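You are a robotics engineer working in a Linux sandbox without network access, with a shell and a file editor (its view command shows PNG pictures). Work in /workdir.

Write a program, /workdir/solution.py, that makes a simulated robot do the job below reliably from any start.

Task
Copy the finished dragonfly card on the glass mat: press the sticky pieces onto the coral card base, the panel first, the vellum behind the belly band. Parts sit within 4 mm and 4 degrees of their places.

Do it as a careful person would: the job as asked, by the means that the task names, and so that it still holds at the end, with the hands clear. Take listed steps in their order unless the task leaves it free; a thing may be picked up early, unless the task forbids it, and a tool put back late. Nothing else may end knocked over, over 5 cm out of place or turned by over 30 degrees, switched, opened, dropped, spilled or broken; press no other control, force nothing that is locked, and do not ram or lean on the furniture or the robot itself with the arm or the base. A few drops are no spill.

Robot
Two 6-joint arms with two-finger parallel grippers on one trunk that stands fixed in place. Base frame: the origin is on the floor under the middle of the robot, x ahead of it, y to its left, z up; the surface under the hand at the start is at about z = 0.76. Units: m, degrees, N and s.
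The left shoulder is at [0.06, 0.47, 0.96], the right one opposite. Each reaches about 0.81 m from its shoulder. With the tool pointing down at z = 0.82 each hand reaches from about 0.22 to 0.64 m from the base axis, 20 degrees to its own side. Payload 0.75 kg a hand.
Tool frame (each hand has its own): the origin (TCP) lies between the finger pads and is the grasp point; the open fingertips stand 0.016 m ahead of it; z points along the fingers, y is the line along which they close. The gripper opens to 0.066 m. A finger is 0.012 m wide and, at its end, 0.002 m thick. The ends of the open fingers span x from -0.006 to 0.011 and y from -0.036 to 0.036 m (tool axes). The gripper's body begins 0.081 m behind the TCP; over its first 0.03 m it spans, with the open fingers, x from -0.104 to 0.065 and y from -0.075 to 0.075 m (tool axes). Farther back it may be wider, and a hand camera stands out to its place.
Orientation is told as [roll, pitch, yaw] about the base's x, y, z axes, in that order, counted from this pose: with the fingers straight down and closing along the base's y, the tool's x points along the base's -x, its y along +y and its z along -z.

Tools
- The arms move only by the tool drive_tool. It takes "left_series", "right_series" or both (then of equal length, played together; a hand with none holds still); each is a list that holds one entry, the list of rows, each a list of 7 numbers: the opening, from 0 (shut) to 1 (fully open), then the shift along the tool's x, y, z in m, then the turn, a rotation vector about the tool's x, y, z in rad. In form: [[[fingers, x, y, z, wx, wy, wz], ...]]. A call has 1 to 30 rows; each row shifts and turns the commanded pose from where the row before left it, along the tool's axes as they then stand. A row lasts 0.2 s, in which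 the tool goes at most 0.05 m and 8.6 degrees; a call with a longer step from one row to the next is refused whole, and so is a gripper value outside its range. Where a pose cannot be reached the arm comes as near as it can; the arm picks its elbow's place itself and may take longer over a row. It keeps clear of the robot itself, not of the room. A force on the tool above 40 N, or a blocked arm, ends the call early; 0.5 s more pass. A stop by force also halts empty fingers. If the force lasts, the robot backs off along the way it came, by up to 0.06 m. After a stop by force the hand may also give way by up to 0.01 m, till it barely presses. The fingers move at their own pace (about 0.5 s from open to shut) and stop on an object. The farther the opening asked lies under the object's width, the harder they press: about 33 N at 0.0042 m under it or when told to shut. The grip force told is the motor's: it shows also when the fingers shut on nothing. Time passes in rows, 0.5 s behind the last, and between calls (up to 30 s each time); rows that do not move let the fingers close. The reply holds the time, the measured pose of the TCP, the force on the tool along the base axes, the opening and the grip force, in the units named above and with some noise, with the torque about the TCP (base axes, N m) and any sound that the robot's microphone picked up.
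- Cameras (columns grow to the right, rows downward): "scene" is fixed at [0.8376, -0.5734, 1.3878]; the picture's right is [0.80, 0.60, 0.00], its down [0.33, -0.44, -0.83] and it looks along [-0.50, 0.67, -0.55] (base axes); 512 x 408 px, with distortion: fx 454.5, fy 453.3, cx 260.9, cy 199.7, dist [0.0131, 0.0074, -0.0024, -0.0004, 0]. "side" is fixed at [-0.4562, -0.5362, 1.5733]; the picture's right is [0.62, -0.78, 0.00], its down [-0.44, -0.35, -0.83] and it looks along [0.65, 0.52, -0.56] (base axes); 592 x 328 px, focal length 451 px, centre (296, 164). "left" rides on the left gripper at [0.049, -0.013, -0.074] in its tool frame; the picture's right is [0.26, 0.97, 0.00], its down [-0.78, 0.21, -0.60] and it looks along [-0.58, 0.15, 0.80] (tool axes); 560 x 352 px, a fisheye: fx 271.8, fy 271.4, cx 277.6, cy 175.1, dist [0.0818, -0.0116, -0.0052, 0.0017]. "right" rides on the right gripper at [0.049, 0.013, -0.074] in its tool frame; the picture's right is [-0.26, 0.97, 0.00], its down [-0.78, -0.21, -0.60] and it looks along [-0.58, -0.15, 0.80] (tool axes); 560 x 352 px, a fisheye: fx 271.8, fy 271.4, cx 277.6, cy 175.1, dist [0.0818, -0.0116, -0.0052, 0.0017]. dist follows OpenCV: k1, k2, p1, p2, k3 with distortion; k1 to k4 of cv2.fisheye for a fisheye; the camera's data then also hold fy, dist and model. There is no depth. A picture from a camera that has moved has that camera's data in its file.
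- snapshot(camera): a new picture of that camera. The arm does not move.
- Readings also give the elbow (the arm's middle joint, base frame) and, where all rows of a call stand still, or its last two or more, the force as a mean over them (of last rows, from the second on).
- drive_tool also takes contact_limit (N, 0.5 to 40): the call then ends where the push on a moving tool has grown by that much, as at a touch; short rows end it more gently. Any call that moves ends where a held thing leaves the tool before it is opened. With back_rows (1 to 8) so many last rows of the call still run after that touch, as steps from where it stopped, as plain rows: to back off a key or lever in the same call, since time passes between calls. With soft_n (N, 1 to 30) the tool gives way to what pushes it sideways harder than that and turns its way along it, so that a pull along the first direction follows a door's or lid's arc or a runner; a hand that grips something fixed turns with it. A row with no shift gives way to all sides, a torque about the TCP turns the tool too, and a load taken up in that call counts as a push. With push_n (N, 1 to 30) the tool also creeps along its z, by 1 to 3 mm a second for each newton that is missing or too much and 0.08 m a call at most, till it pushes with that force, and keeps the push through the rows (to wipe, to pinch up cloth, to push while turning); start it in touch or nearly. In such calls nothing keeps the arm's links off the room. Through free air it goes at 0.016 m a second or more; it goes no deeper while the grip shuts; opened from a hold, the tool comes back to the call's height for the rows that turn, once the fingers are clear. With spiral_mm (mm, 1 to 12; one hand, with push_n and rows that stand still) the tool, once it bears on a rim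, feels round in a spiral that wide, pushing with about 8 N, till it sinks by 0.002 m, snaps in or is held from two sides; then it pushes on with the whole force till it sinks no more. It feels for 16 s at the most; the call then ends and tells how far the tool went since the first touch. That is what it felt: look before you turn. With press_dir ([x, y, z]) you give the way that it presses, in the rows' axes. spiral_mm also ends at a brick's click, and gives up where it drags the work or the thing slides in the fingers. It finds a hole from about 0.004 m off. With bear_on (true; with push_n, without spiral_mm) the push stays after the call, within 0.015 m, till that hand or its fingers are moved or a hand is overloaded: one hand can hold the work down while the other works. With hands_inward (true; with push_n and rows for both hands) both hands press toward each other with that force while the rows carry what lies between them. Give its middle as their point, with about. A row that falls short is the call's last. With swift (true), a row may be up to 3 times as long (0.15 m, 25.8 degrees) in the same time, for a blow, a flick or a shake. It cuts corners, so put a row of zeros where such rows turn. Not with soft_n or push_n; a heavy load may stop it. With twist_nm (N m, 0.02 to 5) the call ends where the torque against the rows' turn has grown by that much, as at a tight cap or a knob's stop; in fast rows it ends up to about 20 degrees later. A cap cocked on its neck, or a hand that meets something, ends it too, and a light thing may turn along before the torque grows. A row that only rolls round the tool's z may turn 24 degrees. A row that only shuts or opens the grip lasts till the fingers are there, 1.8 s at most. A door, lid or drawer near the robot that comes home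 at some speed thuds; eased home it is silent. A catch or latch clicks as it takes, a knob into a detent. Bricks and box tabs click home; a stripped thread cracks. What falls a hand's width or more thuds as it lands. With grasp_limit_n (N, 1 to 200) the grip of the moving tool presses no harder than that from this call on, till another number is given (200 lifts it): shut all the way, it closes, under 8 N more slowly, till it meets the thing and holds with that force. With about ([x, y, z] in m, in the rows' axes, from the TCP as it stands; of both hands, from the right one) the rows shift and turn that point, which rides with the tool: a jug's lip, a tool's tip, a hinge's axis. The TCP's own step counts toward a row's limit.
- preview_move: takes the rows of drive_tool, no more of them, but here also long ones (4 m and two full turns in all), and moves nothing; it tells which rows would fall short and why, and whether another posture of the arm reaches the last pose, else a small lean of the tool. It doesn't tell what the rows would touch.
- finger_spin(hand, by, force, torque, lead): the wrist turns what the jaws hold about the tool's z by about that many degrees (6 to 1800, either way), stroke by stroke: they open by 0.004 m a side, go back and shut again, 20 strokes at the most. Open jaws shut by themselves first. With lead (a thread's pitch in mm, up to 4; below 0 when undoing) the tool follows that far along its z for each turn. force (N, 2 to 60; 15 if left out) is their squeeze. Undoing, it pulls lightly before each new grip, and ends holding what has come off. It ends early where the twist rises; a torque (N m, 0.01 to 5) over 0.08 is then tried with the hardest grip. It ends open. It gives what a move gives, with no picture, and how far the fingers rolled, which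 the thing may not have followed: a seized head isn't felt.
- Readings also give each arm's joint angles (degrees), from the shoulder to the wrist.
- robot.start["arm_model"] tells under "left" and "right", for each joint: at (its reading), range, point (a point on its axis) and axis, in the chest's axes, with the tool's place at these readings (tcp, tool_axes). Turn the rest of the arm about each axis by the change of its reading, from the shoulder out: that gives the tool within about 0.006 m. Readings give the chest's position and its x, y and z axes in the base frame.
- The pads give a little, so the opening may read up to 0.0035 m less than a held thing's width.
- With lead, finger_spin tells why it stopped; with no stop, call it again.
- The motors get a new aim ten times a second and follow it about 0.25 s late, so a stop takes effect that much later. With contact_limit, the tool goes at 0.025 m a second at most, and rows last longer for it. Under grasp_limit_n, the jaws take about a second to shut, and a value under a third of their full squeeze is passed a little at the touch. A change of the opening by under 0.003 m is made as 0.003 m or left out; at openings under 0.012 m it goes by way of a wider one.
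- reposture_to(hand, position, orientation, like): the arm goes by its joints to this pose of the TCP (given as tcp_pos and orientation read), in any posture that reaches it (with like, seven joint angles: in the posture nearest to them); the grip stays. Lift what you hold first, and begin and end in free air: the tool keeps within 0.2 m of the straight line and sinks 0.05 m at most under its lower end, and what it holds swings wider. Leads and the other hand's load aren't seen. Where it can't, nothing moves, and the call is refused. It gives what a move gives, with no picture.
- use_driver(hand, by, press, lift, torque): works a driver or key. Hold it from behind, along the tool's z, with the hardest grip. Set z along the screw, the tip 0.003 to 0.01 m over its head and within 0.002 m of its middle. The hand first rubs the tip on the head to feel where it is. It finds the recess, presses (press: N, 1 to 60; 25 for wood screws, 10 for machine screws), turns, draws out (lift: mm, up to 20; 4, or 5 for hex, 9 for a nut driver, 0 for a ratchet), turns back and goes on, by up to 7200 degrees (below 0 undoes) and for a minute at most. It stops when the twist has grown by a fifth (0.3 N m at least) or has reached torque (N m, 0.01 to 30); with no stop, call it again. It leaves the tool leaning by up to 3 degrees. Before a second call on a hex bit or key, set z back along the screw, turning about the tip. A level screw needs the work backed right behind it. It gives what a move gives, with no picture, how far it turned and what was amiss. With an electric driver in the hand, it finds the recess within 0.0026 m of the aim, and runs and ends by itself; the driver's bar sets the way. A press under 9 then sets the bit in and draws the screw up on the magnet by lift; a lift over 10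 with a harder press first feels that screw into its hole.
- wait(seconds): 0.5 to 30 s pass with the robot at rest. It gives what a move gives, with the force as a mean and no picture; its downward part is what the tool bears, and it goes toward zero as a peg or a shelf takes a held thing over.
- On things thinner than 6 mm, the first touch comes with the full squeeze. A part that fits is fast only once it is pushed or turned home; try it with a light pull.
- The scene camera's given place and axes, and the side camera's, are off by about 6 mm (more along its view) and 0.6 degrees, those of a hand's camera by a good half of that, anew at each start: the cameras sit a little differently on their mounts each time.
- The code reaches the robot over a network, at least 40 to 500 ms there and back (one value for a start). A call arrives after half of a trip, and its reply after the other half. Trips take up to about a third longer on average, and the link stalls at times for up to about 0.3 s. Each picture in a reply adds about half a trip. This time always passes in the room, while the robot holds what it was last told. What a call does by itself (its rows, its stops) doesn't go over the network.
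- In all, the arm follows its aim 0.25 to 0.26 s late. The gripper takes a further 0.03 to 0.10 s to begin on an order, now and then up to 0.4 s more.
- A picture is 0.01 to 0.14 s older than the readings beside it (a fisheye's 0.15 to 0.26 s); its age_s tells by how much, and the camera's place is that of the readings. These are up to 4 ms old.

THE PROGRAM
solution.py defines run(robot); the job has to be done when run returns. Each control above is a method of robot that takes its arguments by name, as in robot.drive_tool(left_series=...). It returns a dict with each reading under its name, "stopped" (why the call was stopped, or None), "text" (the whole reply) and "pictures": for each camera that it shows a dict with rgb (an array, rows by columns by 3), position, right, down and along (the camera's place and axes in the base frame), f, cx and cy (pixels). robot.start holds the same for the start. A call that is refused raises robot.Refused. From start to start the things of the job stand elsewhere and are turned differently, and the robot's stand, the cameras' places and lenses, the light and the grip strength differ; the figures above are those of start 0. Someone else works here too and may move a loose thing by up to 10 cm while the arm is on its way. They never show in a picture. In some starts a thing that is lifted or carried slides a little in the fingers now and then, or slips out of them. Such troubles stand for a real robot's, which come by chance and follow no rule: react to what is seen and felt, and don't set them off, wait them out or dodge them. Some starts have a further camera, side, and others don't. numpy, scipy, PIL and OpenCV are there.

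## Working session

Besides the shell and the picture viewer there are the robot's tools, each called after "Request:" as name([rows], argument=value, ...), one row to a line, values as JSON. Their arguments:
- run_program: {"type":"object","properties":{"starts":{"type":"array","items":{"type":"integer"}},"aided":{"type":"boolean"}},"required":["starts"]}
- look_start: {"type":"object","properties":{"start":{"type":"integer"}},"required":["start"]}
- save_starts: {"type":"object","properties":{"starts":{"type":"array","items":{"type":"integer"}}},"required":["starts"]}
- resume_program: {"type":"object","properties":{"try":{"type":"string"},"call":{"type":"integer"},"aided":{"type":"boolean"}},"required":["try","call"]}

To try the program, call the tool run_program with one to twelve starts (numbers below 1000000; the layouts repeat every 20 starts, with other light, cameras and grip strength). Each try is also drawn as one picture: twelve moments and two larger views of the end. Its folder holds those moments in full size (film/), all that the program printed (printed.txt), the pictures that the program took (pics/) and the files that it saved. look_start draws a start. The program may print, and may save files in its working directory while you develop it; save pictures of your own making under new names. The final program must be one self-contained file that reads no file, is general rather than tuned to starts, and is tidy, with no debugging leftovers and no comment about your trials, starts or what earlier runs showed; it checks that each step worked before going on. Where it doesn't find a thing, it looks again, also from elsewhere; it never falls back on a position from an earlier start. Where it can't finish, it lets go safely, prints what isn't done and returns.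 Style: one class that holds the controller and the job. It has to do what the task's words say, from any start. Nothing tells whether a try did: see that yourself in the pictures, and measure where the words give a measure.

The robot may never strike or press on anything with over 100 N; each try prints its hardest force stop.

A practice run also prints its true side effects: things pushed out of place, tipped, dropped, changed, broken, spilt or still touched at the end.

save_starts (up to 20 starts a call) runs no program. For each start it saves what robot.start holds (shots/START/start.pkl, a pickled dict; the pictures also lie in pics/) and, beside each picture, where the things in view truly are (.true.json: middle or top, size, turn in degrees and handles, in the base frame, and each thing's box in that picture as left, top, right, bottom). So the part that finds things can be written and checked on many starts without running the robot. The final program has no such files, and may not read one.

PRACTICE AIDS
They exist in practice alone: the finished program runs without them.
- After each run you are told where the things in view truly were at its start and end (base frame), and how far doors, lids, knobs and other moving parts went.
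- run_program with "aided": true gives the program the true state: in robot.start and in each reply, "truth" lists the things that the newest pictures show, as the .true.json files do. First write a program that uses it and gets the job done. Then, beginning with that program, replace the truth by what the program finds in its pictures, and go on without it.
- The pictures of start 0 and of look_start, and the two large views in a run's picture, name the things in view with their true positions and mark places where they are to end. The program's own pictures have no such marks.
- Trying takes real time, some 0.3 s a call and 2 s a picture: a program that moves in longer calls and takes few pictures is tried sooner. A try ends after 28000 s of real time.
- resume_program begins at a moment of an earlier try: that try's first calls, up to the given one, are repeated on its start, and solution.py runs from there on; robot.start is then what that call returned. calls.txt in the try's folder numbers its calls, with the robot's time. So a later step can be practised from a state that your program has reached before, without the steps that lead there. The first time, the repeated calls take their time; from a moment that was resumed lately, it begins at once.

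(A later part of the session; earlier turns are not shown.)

```bash
cd /workdir && ls && wc -l job.py spy.py && sed -n 1,330p job.py
```

```text
core.py
counter
crop.py
dev.py
dev_head.py
dump.py
dump2.py
e1.py
e10.py
e11.py
e12.py
e13.py
e14.py
e15.py
e16.py
e17.py
e18.py
e19.py
e2.py
e20.py
e21.py
e22.py
e23.py
e24.py
e25.py
e26.py
e27.py
e28.py
e29.py
e3.py
e30.py
e31.py
e32.py
e33.py
e34.py
e35.py
e4.py
e5.py
e6.py
e7.py
e8.py
e9.py
fit.py
job.py
job_v1.py
job_v2.py
job_v3.py
kin.py
lay.py
lib.py
m0.py
pics
rep.py
runs
sheet.py
shots
solution.py
spy.py
start0
summ.py
t1.py
t10.py
t11.py
t12.py
t13.py
t14.py
t15.py
t16.py
t17.py
t18.py
t19.py
t2.py
t20.py
t21.py
t22.py
t23.py
t24.py
t3.py
t30.py
t31.py
t4.py
t40.py
t41.py
t42.py
t43.py
t44.py
t45.py
t46.py
t47.py
t48.py
t49.py
t5.py
t50.py
t6.py
t7.py
t8.py
t9.py
v
 1044 job.py
  103 spy.py
 1147 total
"""Assemble the dragonfly card: the panel goes on with the left hand, the toppers with the right.

The joints read some degrees off and stick, so the hand cameras lead: each picture is fitted to the known
outlines, and one Kalman filter tracks the joints' offsets, the cameras' mounts and the poses of all things.
A thing's frame lies in the middle of its top face, x to the robot's right and y away from it.
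A hand's frame has the tool's axes and lies at the corner of the fingertips that leads when the hand leans.
"""
from contextlib import contextmanager, suppress
from types import SimpleNamespace

import cv2
import numpy as np
from numpy.linalg import inv, norm
from scipy.optimize import lsq_linear
from scipy.spatial.transform import Rotation

MM, DEG = 0.001, np.pi / 180
HANDS = ('left', 'right')
JOINTS = [0, 1, 3, 4, 5, 6]
SHOULDER = np.eye(6)[1]
EASY_RANGE = np.radians([(-100, 100), (-60, 67), (30, 165), (-170, 170), (15, 120), (-172, 172)])
MISS_WEIGHT = np.array([100, 100, 100, 1, 1, 5])
STIFFNESS = np.array([43, 130, 227, 10, 37, 10])
TIP = np.array([-1.7, 0, 15.6]) * MM
PAD_MIDDLE = 5.1 * MM
FULL_OPENING = 66 * MM
HOUSING = np.array([(-102, -75, -97), (-102, 75, -97)]) * MM

TABLE, BOARD_TOP, CARD_TOP, POST_TOP, PANEL_TOP = 0.760, 0.766, 0.778, 0.7818, 0.800
CROSSING, LOOKOUT, PARKED = 0.806, 0.960, 0.990
PANEL_WIDTH, PANEL_THICKNESS, PANEL_OVERHANG = 123 * MM, 2 * MM, 12 * MM
PANEL_TILT = 32 * DEG
PRESS_FORCE, GRIP_FORCE, HOLD_FORCE = 8, 5, 10
TRIES, TIGHTEST, LOOSEST = 10, 2.5, 3.6

# Outlines of the die-cuts in tenths of a millimetre, counter-clockwise round their middles.
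BUTTERFLY = """-44,124 -70,103 -84,74 -78,46 -54,12 -59,8 -92,11 -109,2 -120,-15 -126,-37 -110,-58 -86,-68
    -70,-67 -46,-52 -40,-53 -34,-63 -36,-85 -32,-101 -13,-119 12,-124 34,-109 42,-90 41,-68 24,-40 32,-36
    74,-44 100,-36 118,-16 126,6 126,25 112,44 80,60 64,60 22,41 18,47 22,78 10,100 -18,120"""
SMALL_DRAGONFLY = """193,136 180,141 142,140 106,123 65,91 29,50 21,49 4,64 -16,60 -22,50 -20,33 -25,26
    -100,32 -143,22 -168,9 -192,-18 -194,-35 -179,-47 -149,-55 -125,-55 -84,-46 -81,-53 -99,-83 -103,-123
    -95,-139 -80,-141 -50,-128 -30,-110 -6,-62 -3,-34 5,-28 12,-34 40,-96 51,-133 60,-141 74,-141 82,-133
    82,-121 70,-105 35,-29 35,-13 44,-13 84,-37 126,-46 181,-38 192,-31 194,-22 173,1 146,14 99,21 38,11
    32,25 41,31 109,46 149,68 187,109"""
LARGE_DRAGONFLY = """-249,256 -255,228 -253,209 -238,166 -216,130 -252,115 -263,99 -256,88 -238,76 -221,72
    -217,64 -275,43 -293,27 -293,15 -281,2 -250,-15 -212,-25 -176,-27 -173,-34 -180,-49 -172,-57 -150,-59
    -126,-54 -80,-24 -70,-27 -136,-212 -154,-233 -156,-247 -148,-261 -128,-267 -111,-257 -108,-227 -44,-62
    -38,-57 -30,-62 -27,-81 -17,-100 14,-123 34,-120 42,-104 41,-85 48,-81 98,-118 151,-137 173,-138
    211,-128 213,-117 205,-86 209,-82 241,-83 248,-77 243,-63 211,-28 273,-3 293,19 283,47 265,67 231,89
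    170,105 87,96 10,71 5,79 23,90 32,105 25,132 11,141 -3,142 -19,135 -30,120 -38,119 -82,198 -126,241
    -153,256 -187,266 -223,267"""

PEARLS = [(-2.4, -12.7), (23.9, -5.1), (-53.3, 2.2), (-9.2, 23.4), (52, 30.7), (17, 31.9), (-47.8, 52), (-1.1, 76.1)]
PALE_PINK = (-0.4, 1, 0)

# The parts in the order of work, in mm and degrees. colour: the mix of red, green and blue that is higher
# inside the outline than outside; place: the top's middle on the model card; spots: where to press; seat: the
# post on the topper board; grip: x, y and turn; width and depth: of that grip; droop: how far it hangs down.
PARTS = {
    'panel': dict(outline=(123, 173), colour=(1, -1, 0), thickness=2, place=(0, 0, 2),
                  spots=[(0, 0), (0, 60), (0, -60)]),
    'vellum': dict(outline=(123, 27), colour=(0, 0, 1), thickness=0.4, place=(0, -44, 2.5),
                   spots=[(0, 0), (-25, 0), (-50, 0), (25, 0), (50, 0)],
                   seat=(0, -75), grip=(26, 0, 0), width=27, depth=8.5, droop=55),
    'band': dict(outline=(123, 27), colour=(0.1, -1, 0.6), thickness=0.7, place=(0, -44, 3.2),
                 spots=[(0, 0), (-40, 0), (40, 0)], seat=(0, -20), grip=(0, 0, 0), width=26.5, depth=3),
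    'large dragonfly': dict(outline=LARGE_DRAGONFLY, colour=PALE_PINK, thickness=4, place=(-28.5, -28.2, 6.8),
                            spots=[(-3, 5)], seat=(-52, 56), grip=(-4, -4.8, -23.5), width=46.5, depth=4.5,
                            overlaps=['band']),
    'label': dict(outline=(55, 13.5), colour=(-0.75, 0.5, 0.5), thickness=2.5, place=(34.2, 48.7, 4.5),
                  spots=[(0, 0)], seat=(55, 35), grip=(0, 0, 0), width=13, depth=3),
    'small dragonfly': dict(outline=SMALL_DRAGONFLY, colour=PALE_PINK, thickness=4, place=(32, 11.9, 6),
                            spots=[(3, -1)], seat=(52, 84), grip=(2.9, -3.3, 22.5), width=22.5, depth=4),
    'butterfly': dict(outline=BUTTERFLY, colour=PALE_PINK, thickness=4, place=(-30.6, 57.1, 6),
                      spots=[(0, 1)], seat=(98, -50), grip=(-0.3, -0.6, -32), width=18.5, depth=4),
}
BASES = {
    'card': dict(outline=(133, 181), colour=(1, -0.5, 0)),
    'board': dict(outline=(240, 200), colour=(0, 0, -1)),
}

# A finger's silhouette as its camera sees it, in mm (the hand's frame, y counted outward from the pad).
FINGER_EDGES = [((9.85, 2.43, -1.09), (17.24, 17.99, -37.46)),
                ((5.54, 0, -0.1), (0.51, 0, -0.5)),
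                ((-0.14, -0.05, -1.04), (-14.8, 4.02, -41.55))]
FINGER_MIDDLE = (4.7, 8, -17.6)
FINGER_SHADOW = [(10.2, 2, 0.3), (10.2, 0, 0.3), (0, 0, -0.1), (-14.8, 4, -41.6), (-29.3, 8, -81.6), (-58.3, 8, -115.6),
                 (-58.3, 90, -115.6), (23.7, 90, -50.6), (23.7, 27, -45.6), (17.2, 18, -37.6)]


def frame(axes, origin):
    return np.vstack([np.column_stack([axes, origin]), [0, 0, 0, 1]])


def rotation(vector):
    return cv2.Rodrigues(np.array(vector, float))[0]


def shift(x=0.0, y=0.0, z=0.0):
    return frame(np.eye(3), [x, y, z])


def turn(x=0.0, y=0.0, z=0.0):
    return frame(rotation([x, y, z]), [0, 0, 0])


def step_of(pose):
    """A pose as shift and rotation vector."""
    return np.r_[pose[:3, 3], Rotation.from_matrix(pose[:3, :3]).as_rotvec()]


def pose_of(step):
    return frame(rotation(step[3:]), step[:3])


def gap(start, goal):
    """The shift and the turn, along the base's axes, from one pose to another."""
    return np.r_[goal[:3, 3] - start[:3, 3], step_of(goal @ inv(start))[3:]]


def carry(pose, points):
    return points @ pose[:3, :3].T + pose[:3, 3]


def unit(vectors):
    return vectors / (norm(vectors, axis=-1, keepdims=True) + 1e-12)


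def level(x, y, z):
    """The frame of a thing that lies square to the robot."""
    return shift(x, y, z) @ turn(z=-90 * DEG)


def levelled(pose):
    return shift(*pose[:3, 3]) @ turn(z=np.arctan2(pose[1, 0], pose[0, 0]))


def leaning(hand, angle=30 * DEG):
    """A hand in the frame of what it touches: the fingers close along y and the wrist leans to its own side."""
    return turn(z=np.pi * (hand == 'left')) @ turn(y=np.pi + angle)


def spread(slide, lift, tilt, spin):
    """The doubt about a flat thing's pose, from millimetres and degrees."""
    return np.array([slide * MM, slide * MM, lift * MM, tilt * DEG, tilt * DEG, spin * DEG])


def eased(count):
    parts = np.linspace(0, 1, count + 1)[1:]
    return parts ** 2 * (3 - 2 * parts)


class CardMaker:
    """A step that goes wrong raises InterruptedError and is tried afresh; a RuntimeError ends the job."""

    def __init__(self, robot):
        self.robot = robot
        self.now = robot.start
        self.arms = {hand: self.make_arm(hand) for hand in HANDS}
        self.things = {}
        self.slots = {}
        self.doubt = np.zeros((0, 0))
        for hand in HANDS:
            self.add_unknown((hand, 'joints'), np.array([1, 1, 1, 3, 3, 3]) * DEG)
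            self.add_unknown((hand, 'camera'), np.repeat([4 * MM, 0.4 * DEG], 3))
        for name, facts in {**BASES, **PARTS}.items():
            self.add_thing(name, **facts)
        self.add_unknown('fingers', np.zeros(6))

    # ---------------------------------------------------------------- kinematics

    def make_arm(self, hand):
        model = self.now['arm_model'][hand]
        chest = np.array(self.now['chest position'])
        picture = self.now['pictures'][hand]
        camera_axes = Rotation.from_matrix(np.transpose([picture['right'], picture['down'], picture['along']]))
        tool_axes = Rotation.from_matrix(np.transpose(model['tool_axes']))
        return SimpleNamespace(
            at=np.radians(model['at'])[JOINTS], limits=np.radians(model['range'])[JOINTS],
            points=np.array(model['point'])[JOINTS] + chest, axes=unit(np.array(model['axis'])[JOINTS]),
            tip=frame(tool_axes.as_matrix(), model['tcp'] + chest) @ shift(*TIP),
            mount=inv(self.reading(hand)) @ frame(camera_axes.as_matrix(), picture['position']), aligned=False,
            offsets=np.zeros(6), aim=self.reading(hand), grip=1.0,
            slack=np.radians([[0, -0.95, -0.55, 0, 0, 0], [0.15, 1.05, 0.33, 0, 0, 0]]).T,
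            slack_doubt=np.array([np.diag([0.5, width]) ** 2 for width in (0.1, 0.4, 0.15, 0, 0, 0)]) * DEG ** 2)

    def reading(self, hand):
        axes = Rotation.from_euler('xyz', self.now[hand + '_orientation'], degrees=True).as_matrix() * [-1, 1, -1]
        return frame(axes, self.now[hand + '_tcp_pos']) @ shift(*TIP)

    def forward(self, hand, angles):
        """The hand's pose at these joint angles, and its Jacobian."""
        arm = self.arms[hand]
        pose, points, axes = np.eye(4), [], []
        for point, axis, angle in zip(arm.points, arm.axes, angles - arm.at):
            points.append(carry(pose, point))
            axes.append(pose[:3, :3] @ axis)
            swing = rotation(axis * angle)
            pose = pose @ frame(swing, point - swing @ point)
        pose = pose @ arm.tip
        return pose, np.hstack([np.cross(axes, pose[:3, 3] - points), axes]).T

    def angles(self, hand):
        """The joint readings, sharpened by the finer reading of the tool's pose."""
        angles = np.radians(self.now[hand + '_joint angles'])[JOINTS]
        pose, jacobian = self.forward(hand, angles)
        weight = np.repeat([7.0, 1.2], 3)
        system = np.vstack([jacobian * weight[:, None], np.eye(6)])
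        target = np.r_[gap(pose, self.reading(hand)) * weight, np.zeros(6)]
        return angles + np.linalg.lstsq(system, target, rcond=None)[0]

    def stance(self, hand, angles=None):
        """The hand's true pose and Jacobian at these readings or the present ones, as far as pictures have shown."""
        return self.forward(hand, (self.angles(hand) if angles is None else angles) + self.arms[hand].offsets)

    def inverse(self, hand, goal, angles=None):
        """The readings that bring the hand nearest to a pose; at the end of a joint's range it tilts."""
        angles = np.clip(self.angles(hand) if angles is None else angles, *EASY_RANGE.T)
        for _ in range(40):
            pose, jacobian = self.stance(hand, angles)
            bounds = np.clip(EASY_RANGE.T - angles, -0.2, 0.2)
            change = lsq_linear(jacobian * MISS_WEIGHT[:, None], gap(pose, goal) * MISS_WEIGHT, bounds, 'bvls').x
            angles = angles + change
            if np.abs(change).max() < 1e-4:
                break
        return angles

    def posture_for(self, hand, goal):
        """The same from the present readings, unless the wrist gets nearer when it is unwound first."""
        present = self.angles(hand)
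        unwound = np.r_[present[:3], 0, 50 * DEG, present[3] + present[5]]
        postures = [self.inverse(hand, goal, seed) for seed in (present, unwound)]
        kept, fresh = (norm(gap(self.stance(hand, angles)[0], goal) * MISS_WEIGHT) for angles in postures)
        return postures[int(fresh < kept - 3 * DEG)]

    def nearest(self, hand, goal):
        return self.stance(hand, self.posture_for(hand, goal))[0]

    # ---------------------------------------------------------------- motion

    def command(self, hand, aims, **options):
        arm, rows = self.arms[hand], []
        for aim in aims:
            step = step_of(shift(*TIP) @ inv(arm.aim) @ aim @ shift(*-TIP))
            count = int(max(1, np.ceil(norm(step[:3]) / 0.048), np.ceil(norm(step[3:]) / 0.145)))
            step /= count
            rows += [[arm.grip, *rotation(step[3:] * i).T @ step[:3], *step[3:]] for i in range(count)]
            arm.aim = aim
        for first in range(0, len(rows), 30):
            series = [np.array(rows[first:first + 30]).tolist()]
            self.now = self.robot.drive_tool(**{hand + '_series': series}, **options)
            if self.now['stopped']:
                arm.aim = self.forward(hand, self.aim_for(hand, self.angles(hand), 0))[0]
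                arm.slack_doubt[:, 0, 0] += (0.5 * DEG) ** 2
                raise InterruptedError(self.now['stopped'])

    def load_on(self, hand, angles):
        """The shoulder's sag and friction grow with the arm's reach."""
        reach = norm(self.forward(hand, angles)[1][:2, 0])
        return 1 + SHOULDER * (reach - 0.55) / 0.7

    def aim_for(self, hand, angles, way):
        """A joint rests short of its aim by a sag, and by its friction in the way that it went."""
        arm = self.arms[hand]
        aim = angles + (arm.slack[:, 0] + way * arm.slack[:, 1]) * self.load_on(hand, angles)
        return np.clip(aim, arm.limits[:, 0] + DEG, arm.limits[:, 1] - DEG)

    def follow(self, hand, path, free=True):
        """Lead the joints through a list of readings. In free air they are left relaxed, so that they don't creep."""
        start = mark = self.angles(hand)
        aims, way, run = [], np.zeros(6), np.zeros(6)
        for angles in path:
            moves = np.abs(angles - mark) > 0.03 * DEG
            turned = moves & (np.sign(angles - mark) != way)
            way = np.where(turned, np.sign(angles - mark), way)
            run = np.where(turned, 0, run) + moves * np.abs(angles - mark)
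            mark = np.where(moves, angles, mark)
            aims.append(self.aim_for(hand, angles, way))
        aims += [aims[-1]] * 2
        rest = [self.aim_for(hand, path[-1], 0)] * free
        self.command(hand, [self.forward(hand, aim)[0] for aim in aims + rest])
        if free:
            self.learn_slack(hand, aims[-1], self.angles(hand) - start, way, run)

    def learn_slack(self, hand, aimed, moved, way, run):
        arm, angles = self.arms[hand], self.angles(hand)
        drift = 0.04 * DEG + 0.015 * norm(moved[1:3]) + 0.004 * norm(moved)
        for joint, seen in enumerate((aimed - angles) / self.load_on(hand, angles)):
            sticky = arm.slack[joint, 1] > 0
            row = np.array([1, way[joint]])
            doubt = arm.slack_doubt[joint] + np.diag([1, 0.1 * sticky]) * drift ** 2
            if sticky and run[joint] > 0 and moved[joint] * way[joint] < 0.03 * DEG and abs(moved[joint]) < 0.2 * DEG:
                arm.slack[joint] += np.array([way[joint], 0.5]) * np.clip(run[joint], 0.1 * DEG, 0.2 * DEG) / 2
            elif run[joint] > 0 or not sticky:
                limit = 0.15 * DEG + 0.5 * abs(moved[joint]) if sticky else 2 * DEG
                gain = doubt @ row / (row @ doubt @ row + ((0.08 if sticky else 0.25) * DEG) ** 2)
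                arm.slack[joint] += gain * np.clip(seen - row @ arm.slack[joint], -limit, limit)
                doubt = doubt - np.outer(gain, row @ doubt)
            arm.slack[joint, 1] = np.clip(arm.slack[joint, 1], 0.02 * DEG * sticky, 2.5 * DEG)
            arm.slack_doubt[joint] = doubt

    def glide(self, hand, end, pace=30 * MM):
        """Turn each joint evenly, so that the hand goes by about pace a row."""
        start = self.angles(hand)
        count = int(np.abs(end - start).max() * 0.55 / pace) + 2
        self.follow(hand, start + np.outer(eased(count), end - start))

    def trace(self, hand, poses):
        path = [self.angles(hand)]
        for pose in poses:
            path.append(self.inverse(hand, pose, path[-1]))
        self.follow(hand, path[1:])

    def line(self, hand, goal, pace=15 * MM):
        """Go straight, turning as even turns of the joints would; a long way arches where the housing hangs low."""
        start, end = self.angles(hand), self.posture_for(hand, goal)
        first, last = self.stance(hand)[0], self.stance(hand, end)[0]
        if norm(gap(last, goal)[:3]) > 10 * MM:
            raise InterruptedError(f'the {hand} hand cannot reach there')
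        way, path = gap(first, last)[:3], []
        room = max(0, norm(way) - 0.08)
        for part in eased(int(max(norm(way), np.abs(end - start).max() * 0.15) / pace) + 2):
            angles = start + (end - start) * part
            pose = frame(self.stance(hand, angles)[0][:3, :3], first[:3, 3] + way * part)
            arch = np.clip(POST_TOP + 12 * MM - carry(pose, HOUSING)[:, 2].min(), 0, room * part * (1 - part))
            path.append(self.inverse(hand, shift(z=arch) @ pose, angles))
        self.follow(hand, path)

    def cross(self, hand, goal, pace=20 * MM):
        """Go to a pose by a way that clears all that lies on the table."""
```

```bash
cd /workdir && sed -n 330,700p job.py
```

```text
        """Go to a pose by a way that clears all that lies on the table."""
        start = self.stance(hand)[0]
        if start[2, 3] < CROSSING - 3 * MM:
            self.rise(hand, CROSSING - start[2, 3])
        self.line(hand, shift(z=max(0, CROSSING - goal[2, 3])) @ goal, pace)
        if goal[2, 3] < CROSSING - 3 * MM:
            self.line(hand, goal, 6 * MM)

    def settle(self, hand, goal, within=1 * MM):
        goal = self.nearest(hand, goal)
        for _ in range(6):
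            miss = gap(self.stance(hand)[0], goal)
            if norm(miss[:3]) < within and norm(miss[3:]) < DEG:
                return
            self.line(hand, goal, 4 * MM)

    def rise(self, hand, height, pace=4 * MM):
        self.glide(hand, self.angles(hand) + SHOULDER * height / self.stance(hand)[1][2, 1], pace)

    def alight(self, hand, goal):
        """Come down on a pose: the other joints are trimmed first, and the shoulder alone does the last bit."""
        stalls = 0
        for step in range(10):
            angles, end = self.angles(hand), self.inverse(hand, goal)
            end[3:] = np.where(np.abs(end - angles)[3:] < 0.7 * DEG, angles[3:], end[3:])
            pose, jacobian = self.stance(hand, end)
            end[:3] += np.linalg.solve(jacobian[:3, :3], gap(pose, goal)[:3])
            height = (angles - end)[1] * jacobian[2, 1]
            astray = np.abs(end - angles) * np.maximum(norm(jacobian[:3], axis=0), 0.1) > 0.6 * MM
            clearance = gap(goal, self.stance(hand)[0])[2]
            astray &= (SHOULDER == 0) & (step < 5) & (clearance > 2 * MM)
            if height < 0.5 * MM and not astray.any() or stalls == 2:
                return
            left = min(clearance, 5 * MM) if astray.any() else 0.35 * height * (height > 2 * MM)
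            end = np.where(astray | (SHOULDER == 1), end + SHOULDER * left / jacobian[2, 1], angles)
            self.glide(hand, end, 3 * MM)
            stalls += left == 0 and (self.angles(hand) - angles)[1] < 0.03 * DEG

    @contextmanager
    def bearing_down(self, hand, force):
        """Bend each joint's spring by its share of a downward force at the fingertips, and ease off afterwards."""
        angles, jacobian = self.angles(hand), self.stance(hand)[1]
        bend = -force * jacobian[2] / STIFFNESS - SHOULDER * 2 * MM / jacobian[2, 1]
        self.follow(hand, angles + np.outer([0.1, 0.3, 0.6, 1], bend), free=False)
        yield
        self.follow(hand, angles + np.outer([1, 0.6, 0.3, 0], bend), free=False)
        self.rise(hand, 12 * MM)

    def set_grip(self, hand, opening, force=200):
        arm = self.arms[hand]
        arm.grip = float(np.clip(opening / FULL_OPENING, 0, 1))
        self.command(hand, [arm.aim], grasp_limit_n=force)
        return self.now[hand + '_gripper_width']

    def open_wide(self, hand):
        if self.arms[hand].grip < 1:
            self.set_grip(hand, FULL_OPENING)

    def reposture(self, hand, goal):
        """Go to a pose by the robot's own move, after which its commanded pose is known exactly."""
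        tool = goal @ shift(*-TIP)
        orientation = Rotation.from_matrix(tool[:3, :3] * [-1, 1, -1]).as_euler('xyz', degrees=True)
        like = np.insert(np.degrees(self.inverse(hand, goal)), 2, 0)
        self.now = self.robot.reposture_to(hand=hand, position=tool[:3, 3].tolist(),
                                           orientation=orientation.tolist(), like=like.tolist())
        self.arms[hand].aim = goal

    # ---------------------------------------------------------------- what is known of hands and things

    def add_unknown(self, name, doubt):
        self.slots[name] = slice(len(self.doubt), len(self.doubt) + 6)
        self.doubt = np.pad(self.doubt, (0, 6))
        self.loosen(name, doubt)

    def loosen(self, name, doubt):
        slot = self.slots[name]
        self.doubt[slot, slot] += np.diag(np.square(doubt))

    def add_thing(self, name, outline, colour, thickness=0, place=(0, 0, 0), spots=(), seat=(0, 0), grip=(0, 0, 0),
                  width=0, depth=0, droop=0, overlaps=()):
        if isinstance(outline, str):
            corners = np.array([pair.split(',') for pair in outline.split()], float) * MM / 10
        else:
            corners = np.array([(1, 1), (-1, 1), (-1, -1), (1, -1)]) * outline * MM / 2
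        ring = np.vstack([corners, corners[:1]])
        along = np.r_[0, np.cumsum(norm(np.diff(ring, axis=0), axis=1))]
        marks = np.linspace(0, along[-1], 150, endpoint=False) + along[-1] / 300
        before, points, after = (np.column_stack([np.interp(marks + lead, along, ring[:, 0]),
                                                  np.interp(marks + lead, along, ring[:, 1]), 0 * marks])
                                 for lead in (-0.6 * MM, 0, 0.6 * MM))
        smooth = norm(after - before, axis=1) > 1.1 * MM
        tangents = unit(after - before)[smooth]
        self.things[name] = SimpleNamespace(
            name=name, corners=corners, colour=np.float32(colour), points=points[smooth], tangents=tangents,
            normals=np.cross(tangents, [0, 0, 1]), sides=tangents[:, :2] ** 2,
            thickness=thickness * MM, place=shift(*np.array(place) * MM),
            spots=[shift(x * MM, y * MM) for x, y in spots],
            seat=shift(seat[0] * MM, seat[1] * MM, POST_TOP - BOARD_TOP + thickness * MM),
            grip=shift(grip[0] * MM, grip[1] * MM) @ turn(z=grip[2] * DEG), width=width * MM, depth=depth * MM,
            droop=droop * MM, overlaps=overlaps, reach=6 if width else 13, pose=np.eye(4), holder=None, taken_at=None)
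        self.add_unknown(name, np.zeros(6))

    def put(self, name, pose, doubt, holder=None):
        """Start afresh on a thing's pose, which counts from its holder's hand or from the base."""
        slot = self.slots[name]
        self.doubt[slot, :] = self.doubt[:, slot] = 0
        self.loosen(name, doubt)
        self.things[name].pose, self.things[name].holder = pose, holder

    def where(self, name):
        thing = self.things[name]
        return self.stance(thing.holder)[0] @ thing.pose if thing.holder else thing.pose

    def place_of(self, name):
        return self.where('card') @ self.things[name].place

    def laid_flat(self, name):
        """A part's pose, made level and brought to the height of its place."""
        pose = levelled(self.where(name))
        return shift(z=self.place_of(name)[2, 3] - pose[2, 3]) @ pose

    def over_card(self, name):
        return np.all(np.abs(inv(self.where('card')) @ self.where(name))[:2, 3] < self.things['card'].corners[0] + 12 * MM)

    def in_place(self, name, within):
        """Whether a part lies within so many millimetres and degrees of its place."""
        miss = step_of(inv(self.place_of(name)) @ self.where(name))
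        return norm(miss[:2]) < within * MM and abs(miss[5]) < within * DEG

    def correct(self, change):
        for hand, arm in self.arms.items():
            arm.offsets = arm.offsets + change[self.slots[hand, 'joints']]
            arm.mount = arm.mount @ pose_of(change[self.slots[hand, 'camera']])
        for name, thing in self.things.items():
            thing.pose = thing.pose @ pose_of(change[self.slots[name]])

    # ---------------------------------------------------------------- seeing

    def snap(self, hand):
        return self.make_view(hand, self.robot.snapshot(camera=hand)['pictures'][hand])

    def make_view(self, hand, picture):
        """A picture with the arms' readings, a mask of what the fingers leave clear, and its shadows lifted."""
        view = SimpleNamespace(hand=hand, lens=picture, rgb=picture['rgb'].astype(np.float32),
                               angles={h: self.angles(h) for h in HANDS}, opening=self.now[hand + '_gripper_width'])
        hidden = np.zeros(view.rgb.shape[:2], np.uint8)
        corners = np.array(FINGER_SHADOW) * MM + [0, view.opening / 2, 0]
        ring = np.linspace(corners, np.roll(corners, -1, axis=0), 8, axis=1).reshape(-1, 3)
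        for side in ([1, 1, 1], [1, -1, 1]):
            pixels = self.project(view, carry(inv(self.arms[hand].mount), ring * side))
            cv2.fillPoly(hidden, [np.int32(pixels + 0.5)], 1)
        view.clear = np.float32(1 - cv2.dilate(hidden, np.ones((5, 5))))
        light, share = (cv2.GaussianBlur(image, (0, 0), 8) for image in (view.rgb.max(axis=2) * view.clear, view.clear))
        view.even = view.rgb * (150 / (light / (share + 1e-3) + 12))[..., None]
        self.loosen((hand, 'joints'), np.array([0.03, 0.03, 0.03, 0.1, 0.1, 0.1]) * DEG)
        return view

    def without(self, view, *names):
        """The same view, with what these things cover left out."""
        clear = view.clear.copy()
        for thing in (self.things[name] for name in names):
            pixels = self.project(view, carry(inv(self.camera(view)) @ self.seen_at(view, thing), thing.points))
            cv2.fillPoly(clear, [np.int32(pixels + 0.5)], 0)
            cv2.polylines(clear, [np.int32(pixels + 0.5)], True, 0, 3)
        return SimpleNamespace(**{**vars(view), 'clear': clear})

    def camera(self, view):
        return self.stance(view.hand, view.angles[view.hand])[0] @ self.arms[view.hand].mount

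    def seen_at(self, view, thing):
        return self.stance(thing.holder, view.angles[thing.holder])[0] @ thing.pose if thing.holder else thing.pose

    @staticmethod
    def project(view, points):
        """Pixels of points that are given in the fisheye camera's frame."""
        lens = view.lens
        radius = norm(points[..., :2], axis=-1) + 1e-12
        angle = np.minimum(np.arctan2(radius, points[..., 2]), 1.3)
        scale = angle * np.polyval([*lens['dist'][::-1], 1], angle ** 2) / radius
        return points[..., :2] * scale[..., None] * [lens['f'], lens['fy']] + [lens['cx'], lens['cy']]

    @staticmethod
    def sample(image, pixels):
        pixels = pixels.astype(np.float32)
        return cv2.remap(image, pixels[..., 0], pixels[..., 1], cv2.INTER_LINEAR)

    def find_edges(self, view, thing, reach):
        """Across each point of the outline, the steepest fall in the thing's colour within reach."""
        pose = inv(self.camera(view)) @ self.seen_at(view, thing)
        pixels, ahead, outward = (self.project(view, carry(pose, thing.points + 1e-4 * lead))
                                  for lead in (0, thing.tangents, thing.normals))
        ahead = unit(ahead - pixels)
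        across = ahead[:, ::-1] * [-1, 1]
        across *= np.sign(np.sum(across * (outward - pixels), axis=1, keepdims=True))
        offsets = np.arange(-reach - 1.5, reach + 1.6, 0.5)
        probes = pixels[:, None] + offsets[:, None] * across[:, None]
        image = view.even @ thing.colour
        profile = sum(self.sample(image, probes + side * ahead[:, None]) for side in (-1, 0, 1)) / 3
        free = self.sample(view.clear, probes) > 0.99
        if thing.holder and thing.droop:
            free[thing.points[:, 0] < 0] = False
        fall = np.where(free[:, :-4] & free[:, 4:], profile[:, :-4] - profile[:, 4:], np.nan)
        offsets = offsets[2:-2]
        best = np.nan_to_num(fall * np.exp(-0.5 * (offsets / (reach + 1)) ** 2))[:, 1:-1].argmax(axis=1) + 1
        before, peak, after = (fall[np.arange(len(best)), best + i] for i in (-1, 0, 1))
        bulge = 2 * peak - before - after
        found = (peak > 4) & (bulge > 1e-3) & (np.abs(before - after) < 2 * bulge)
        if found.any():
            found &= peak > 0.25 * np.median(peak[found])
        miss = offsets[best][found] + 0.25 * (after - before)[found] / bulge[found]
        return SimpleNamespace(thing=thing, points=thing.points, sides=thing.sides, found=found, miss=miss,
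                               across=across[found], pixels=pixels[found] + miss[:, None] * across[found],
                               in_view=np.isfinite(fall[:, len(offsets) // 2]))

    def find_pearls(self, view, thing, reach):
        """The brightest speck within reach of each pearl on the panel; it counts as ten points of an edge each way."""
        points = np.pad(np.array(PEARLS) * MM, ((0, 0), (0, 1)))
        expected = self.project(view, carry(inv(self.camera(view)) @ self.seen_at(view, thing), points))
        green = cv2.GaussianBlur(view.even[..., 1], (0, 0), 1)
        ring = cv2.circle(np.zeros((13, 13), np.uint8), (6, 6), 6, 1)
        specks = green * view.clear * (green - cv2.dilate(green, ring) > 6)
        steps = np.arange(-reach, reach + 0.1, 0.2)
        probes = np.float32(expected[:, None] + np.dstack(np.meshgrid(steps, steps)).reshape(-1, 2))
        light = cv2.remap(green, probes, None, cv2.INTER_CUBIC) * (self.sample(specks, probes) > 0)
        pixels = probes[np.arange(len(points)), light.argmax(axis=1)]
        which, across = np.repeat(np.arange(len(points)), 20), np.tile(np.eye(2), (10 * len(points), 1))
        found = (light.max(axis=1) > 0)[which]
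        return SimpleNamespace(thing=thing, points=points[which], sides=across, found=found,
                               miss=norm(pixels - expected, axis=1)[which][found], across=across[found],
                               pixels=pixels[which][found], in_view=self.sample(view.clear, expected[None])[0, which] > 0.99)

    def edge_equations(self, view, edges):
        """How far the found edges lie from the expected ones, and how that hangs on each unknown."""
        camera, pose = self.camera(view), self.seen_at(view, edges.thing)
        points = carry(pose, edges.points[edges.found])
        miss, *nudged = (np.sum((edges.pixels - self.project(view, carry(inv(camera), points + nudge)))
                                * edges.across, axis=1) for nudge in np.vstack([np.zeros(3), 1e-5 * np.eye(3)]))
        slope = (miss - np.array(nudged)).T / 1e-5

        def about(origin, axes):
            return np.hstack([slope @ axes, np.cross(points - origin[:3, 3], slope) @ axes])

        rows = np.zeros((len(points), len(self.doubt)))
        rows[:, self.slots[edges.thing.name]] += about(pose, pose[:3, :3])
        rows[:, self.slots[view.hand, 'camera']] -= about(camera, camera[:3, :3])
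        for hand, sign in ((view.hand, -1), (edges.thing.holder, 1)):
            if hand:
                tool, jacobian = self.stance(hand, view.angles[hand])
                rows[:, self.slots[hand, 'joints']] += sign * about(tool, np.eye(3)) @ jacobian
        return rows, miss

    @staticmethod
    def support(edges, whole):
        """The share of the visible outline that the picture bears out, along the worse of the thing's two axes.

        Unless the whole pose is asked for, an axis whose edges are out of sight is left out.
        """
        hits = np.zeros(len(edges.points))
        hits[edges.found] = np.abs(edges.miss) < 0.9
        seen, least = edges.in_view @ edges.sides, np.maximum(0.2 * edges.sides.sum(axis=0), 6)
        shares = hits @ edges.sides / np.maximum(seen, least)
        return shares[whole | (seen >= least)].min(initial=shares.max())

    def fit(self, view, thing, reach=6, share=0.55, whole=False):
        """Fit hands and things to one outline (an iterated Kalman step); undone if the outline isn't there."""
        # The right camera sees the panel over the card, against which its edges hardly show.
        find = self.find_pearls if (view.hand, thing.name) == ('right', 'panel') else self.find_edges
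        arms = [(arm, arm.offsets, arm.mount) for arm in self.arms.values()]
        poses = [(other, other.pose) for other in self.things.values()]
        total = np.zeros(len(self.doubt))
        for span in [r for r in (20, 13, 9, 6, 4, 3, 2, 2) if r <= reach]:
            edges = find(view, thing, span)
            for _ in range(3):
                rows, miss = self.edge_equations(view, edges)
                pull = self.doubt @ (rows.T / (1 + (miss / (0.3 * span)) ** 2) / 0.8 ** 2)
                system = np.eye(len(total)) + pull @ rows
                change = np.linalg.solve(system, pull @ (miss + rows @ total)) - total
                self.correct(change)
                total += change
        if self.support(find(view, thing, 2), whole) >= share:
            self.doubt = np.linalg.solve(system, self.doubt)
            self.doubt = (self.doubt + self.doubt.T) / 2
            return True
        for arm, offsets, mount in arms:
            arm.offsets, arm.mount = offsets, mount
        for other, pose in poses:
            other.pose = pose
        return False

    def search(self, view, thing, plane, span, swing):
        """Slide and turn the outline over a plane; the pose at which the picture's edges suit it best."""
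        radius = norm(thing.corners, axis=1).max()
        grain = np.clip(radius / 45, 0.6 * MM, 2 * MM)
        size = int(radius / grain) + 2
        xs, ys = (np.arange(-n, n + 1) * grain for n in (np.array(span) / grain).astype(int) + size)
        grid = carry(plane, np.stack([*np.meshgrid(xs, ys), np.zeros((len(ys), len(xs)))], axis=-1))
        pixels = self.project(view, carry(inv(self.camera(view)), grid))
        # The card is told from the panel, which is much like it, by the teal platform round it.
        image = np.minimum(view.even @ [1, -0.85, 0], 0) if thing.name == 'card' else view.even @ thing.colour
        image = cv2.GaussianBlur(self.sample(np.float32(image), pixels), (0, 0), 1.2)
        clear = np.uint8(self.sample(view.clear, pixels) > 0.99)
        slope = np.dstack(np.gradient(image)[::-1]) * cv2.erode(clear, np.ones((5, 5)))[..., None]
        slope /= norm(slope, axis=2, keepdims=True) + 3
        best = (-1, plane)
        for yaw in np.linspace(-swing, swing, 2 * int(swing * radius / grain / 2.5) + 3):
            cells = np.round(carry(turn(z=yaw), thing.points) / grain).astype(int) + size
            stencil = np.zeros((2 * size + 1, 2 * size + 1, 2), np.float32)
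            np.add.at(stencil, (cells[:, 1], cells[:, 0]), -carry(turn(z=yaw), thing.normals)[:, :2] / len(cells))
            _, score, _, (column, row) = cv2.minMaxLoc(cv2.matchTemplate(np.float32(slope), stencil, cv2.TM_CCORR))
            if score > best[0]:
                best = (score, plane @ shift(xs[column + size], ys[row + size]) @ turn(z=yaw))
        return best[1]

    def confirm(self, view, thing):
        """Fit a thing's whole pose. Less is asked of a held one, which the fingers hide and shade."""
        return self.fit(view, thing, thing.reach, 0.45 if thing.holder else 0.65, whole=not thing.holder)

    def discover(self, view, name, plane, span, swing, doubt):
        """Search a plane for a thing and fit it there; what was known of it stays if it isn't found."""
        thing = self.things[name]
        known = thing.pose, self.doubt.copy()
        pose = self.search(view, thing, plane, span, swing)
        self.put(name, inv(self.stance(thing.holder)[0]) @ pose if thing.holder else pose, doubt, thing.holder)
        if self.confirm(view, thing):
            return True
        thing.pose, self.doubt = known
        return False

    def align_camera(self, view):
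        """Find how the hand's camera sits by the outline of the hand's own fingers before something bright."""
        arm, points, tangents, normals = self.arms[view.hand], [], [], []
        for side in ([1, 1, 1], [1, -1, 1]):
            for start, end in np.array(FINGER_EDGES) * MM:
                line = np.linspace(start, end, int(norm(end - start) / (2.2 * MM)) + 4)
                points.append((line + [0, view.opening / 2, 0]) * side)
                tangents.append(np.tile(unit(end - start), (len(line), 1)) * side)
                normals.append(unit(line - np.array(FINGER_MIDDLE) * MM) * side)
        fingers = SimpleNamespace(name='fingers', colour=np.float32([-1, 0, 0]), points=np.vstack(points),
                                  tangents=np.vstack(tangents), normals=np.vstack(normals),
                                  pose=np.eye(4), holder=view.hand, droop=0)
        fingers.sides = np.repeat(np.eye(2), len(fingers.points) // 2, axis=0)
        bare = SimpleNamespace(**{**vars(view), 'even': view.rgb, 'clear': np.ones_like(view.clear)})
        image = cv2.GaussianBlur(np.log(view.rgb.max(axis=2) + 10), (0, 0), 1.5)
        steps = np.arange(-10, 10.1, 1) * MM
        shifts = np.stack(np.meshgrid(steps, steps, steps[::2]), axis=-1).reshape(-1, 1, 3)
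        inside, outside = (self.sample(image, self.project(view, carry(inv(arm.mount), fingers.points + lead) - shifts))
                           for lead in (-1.5 * MM * fingers.normals, 1.5 * MM * fingers.normals))
        mount, arm.mount = arm.mount, arm.mount @ shift(*shifts[np.tanh(2 * (outside - inside)).sum(axis=1).argmax(), 0])
        arm.aligned = self.fit(bare, fingers, 9, 0.55, whole=True)
        if not arm.aligned:
            arm.mount = mount
        return arm.aligned

    # ---------------------------------------------------------------- finding things

    def held(self):
        return [name for name, thing in self.things.items() if thing.holder]

    def lookouts(self, hand, y):
        """Views from above, beginning at this place across the table, each with the spot that it looks at."""
        side = 1 if hand == 'left' else -1
        for x, aside in ((0.39, 0), (0.39, 0.1), (0.39, -0.1), (0.45, 0.03), (0.33, -0.03), (0.39, 0.2), (0.39, -0.2)):
            spot = x, side * np.clip(side * y + aside, -0.12, 0.5)
            self.cross(hand, level(spot[0], spot[1] + side * 0.03, LOOKOUT) @ leaning(hand))
            yield self.without(self.snap(hand), *self.held()), spot

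    def survey(self, hand, name, y, height, *apart):
        """Find one of the big flat things anew."""
        for view, spot in self.lookouts(hand, y):
            if self.discover(self.without(view, *apart), name, level(*spot, height), (0.18, 0.12), 35 * DEG,
                             spread(10, 0.1, 0.05, 3)):
```

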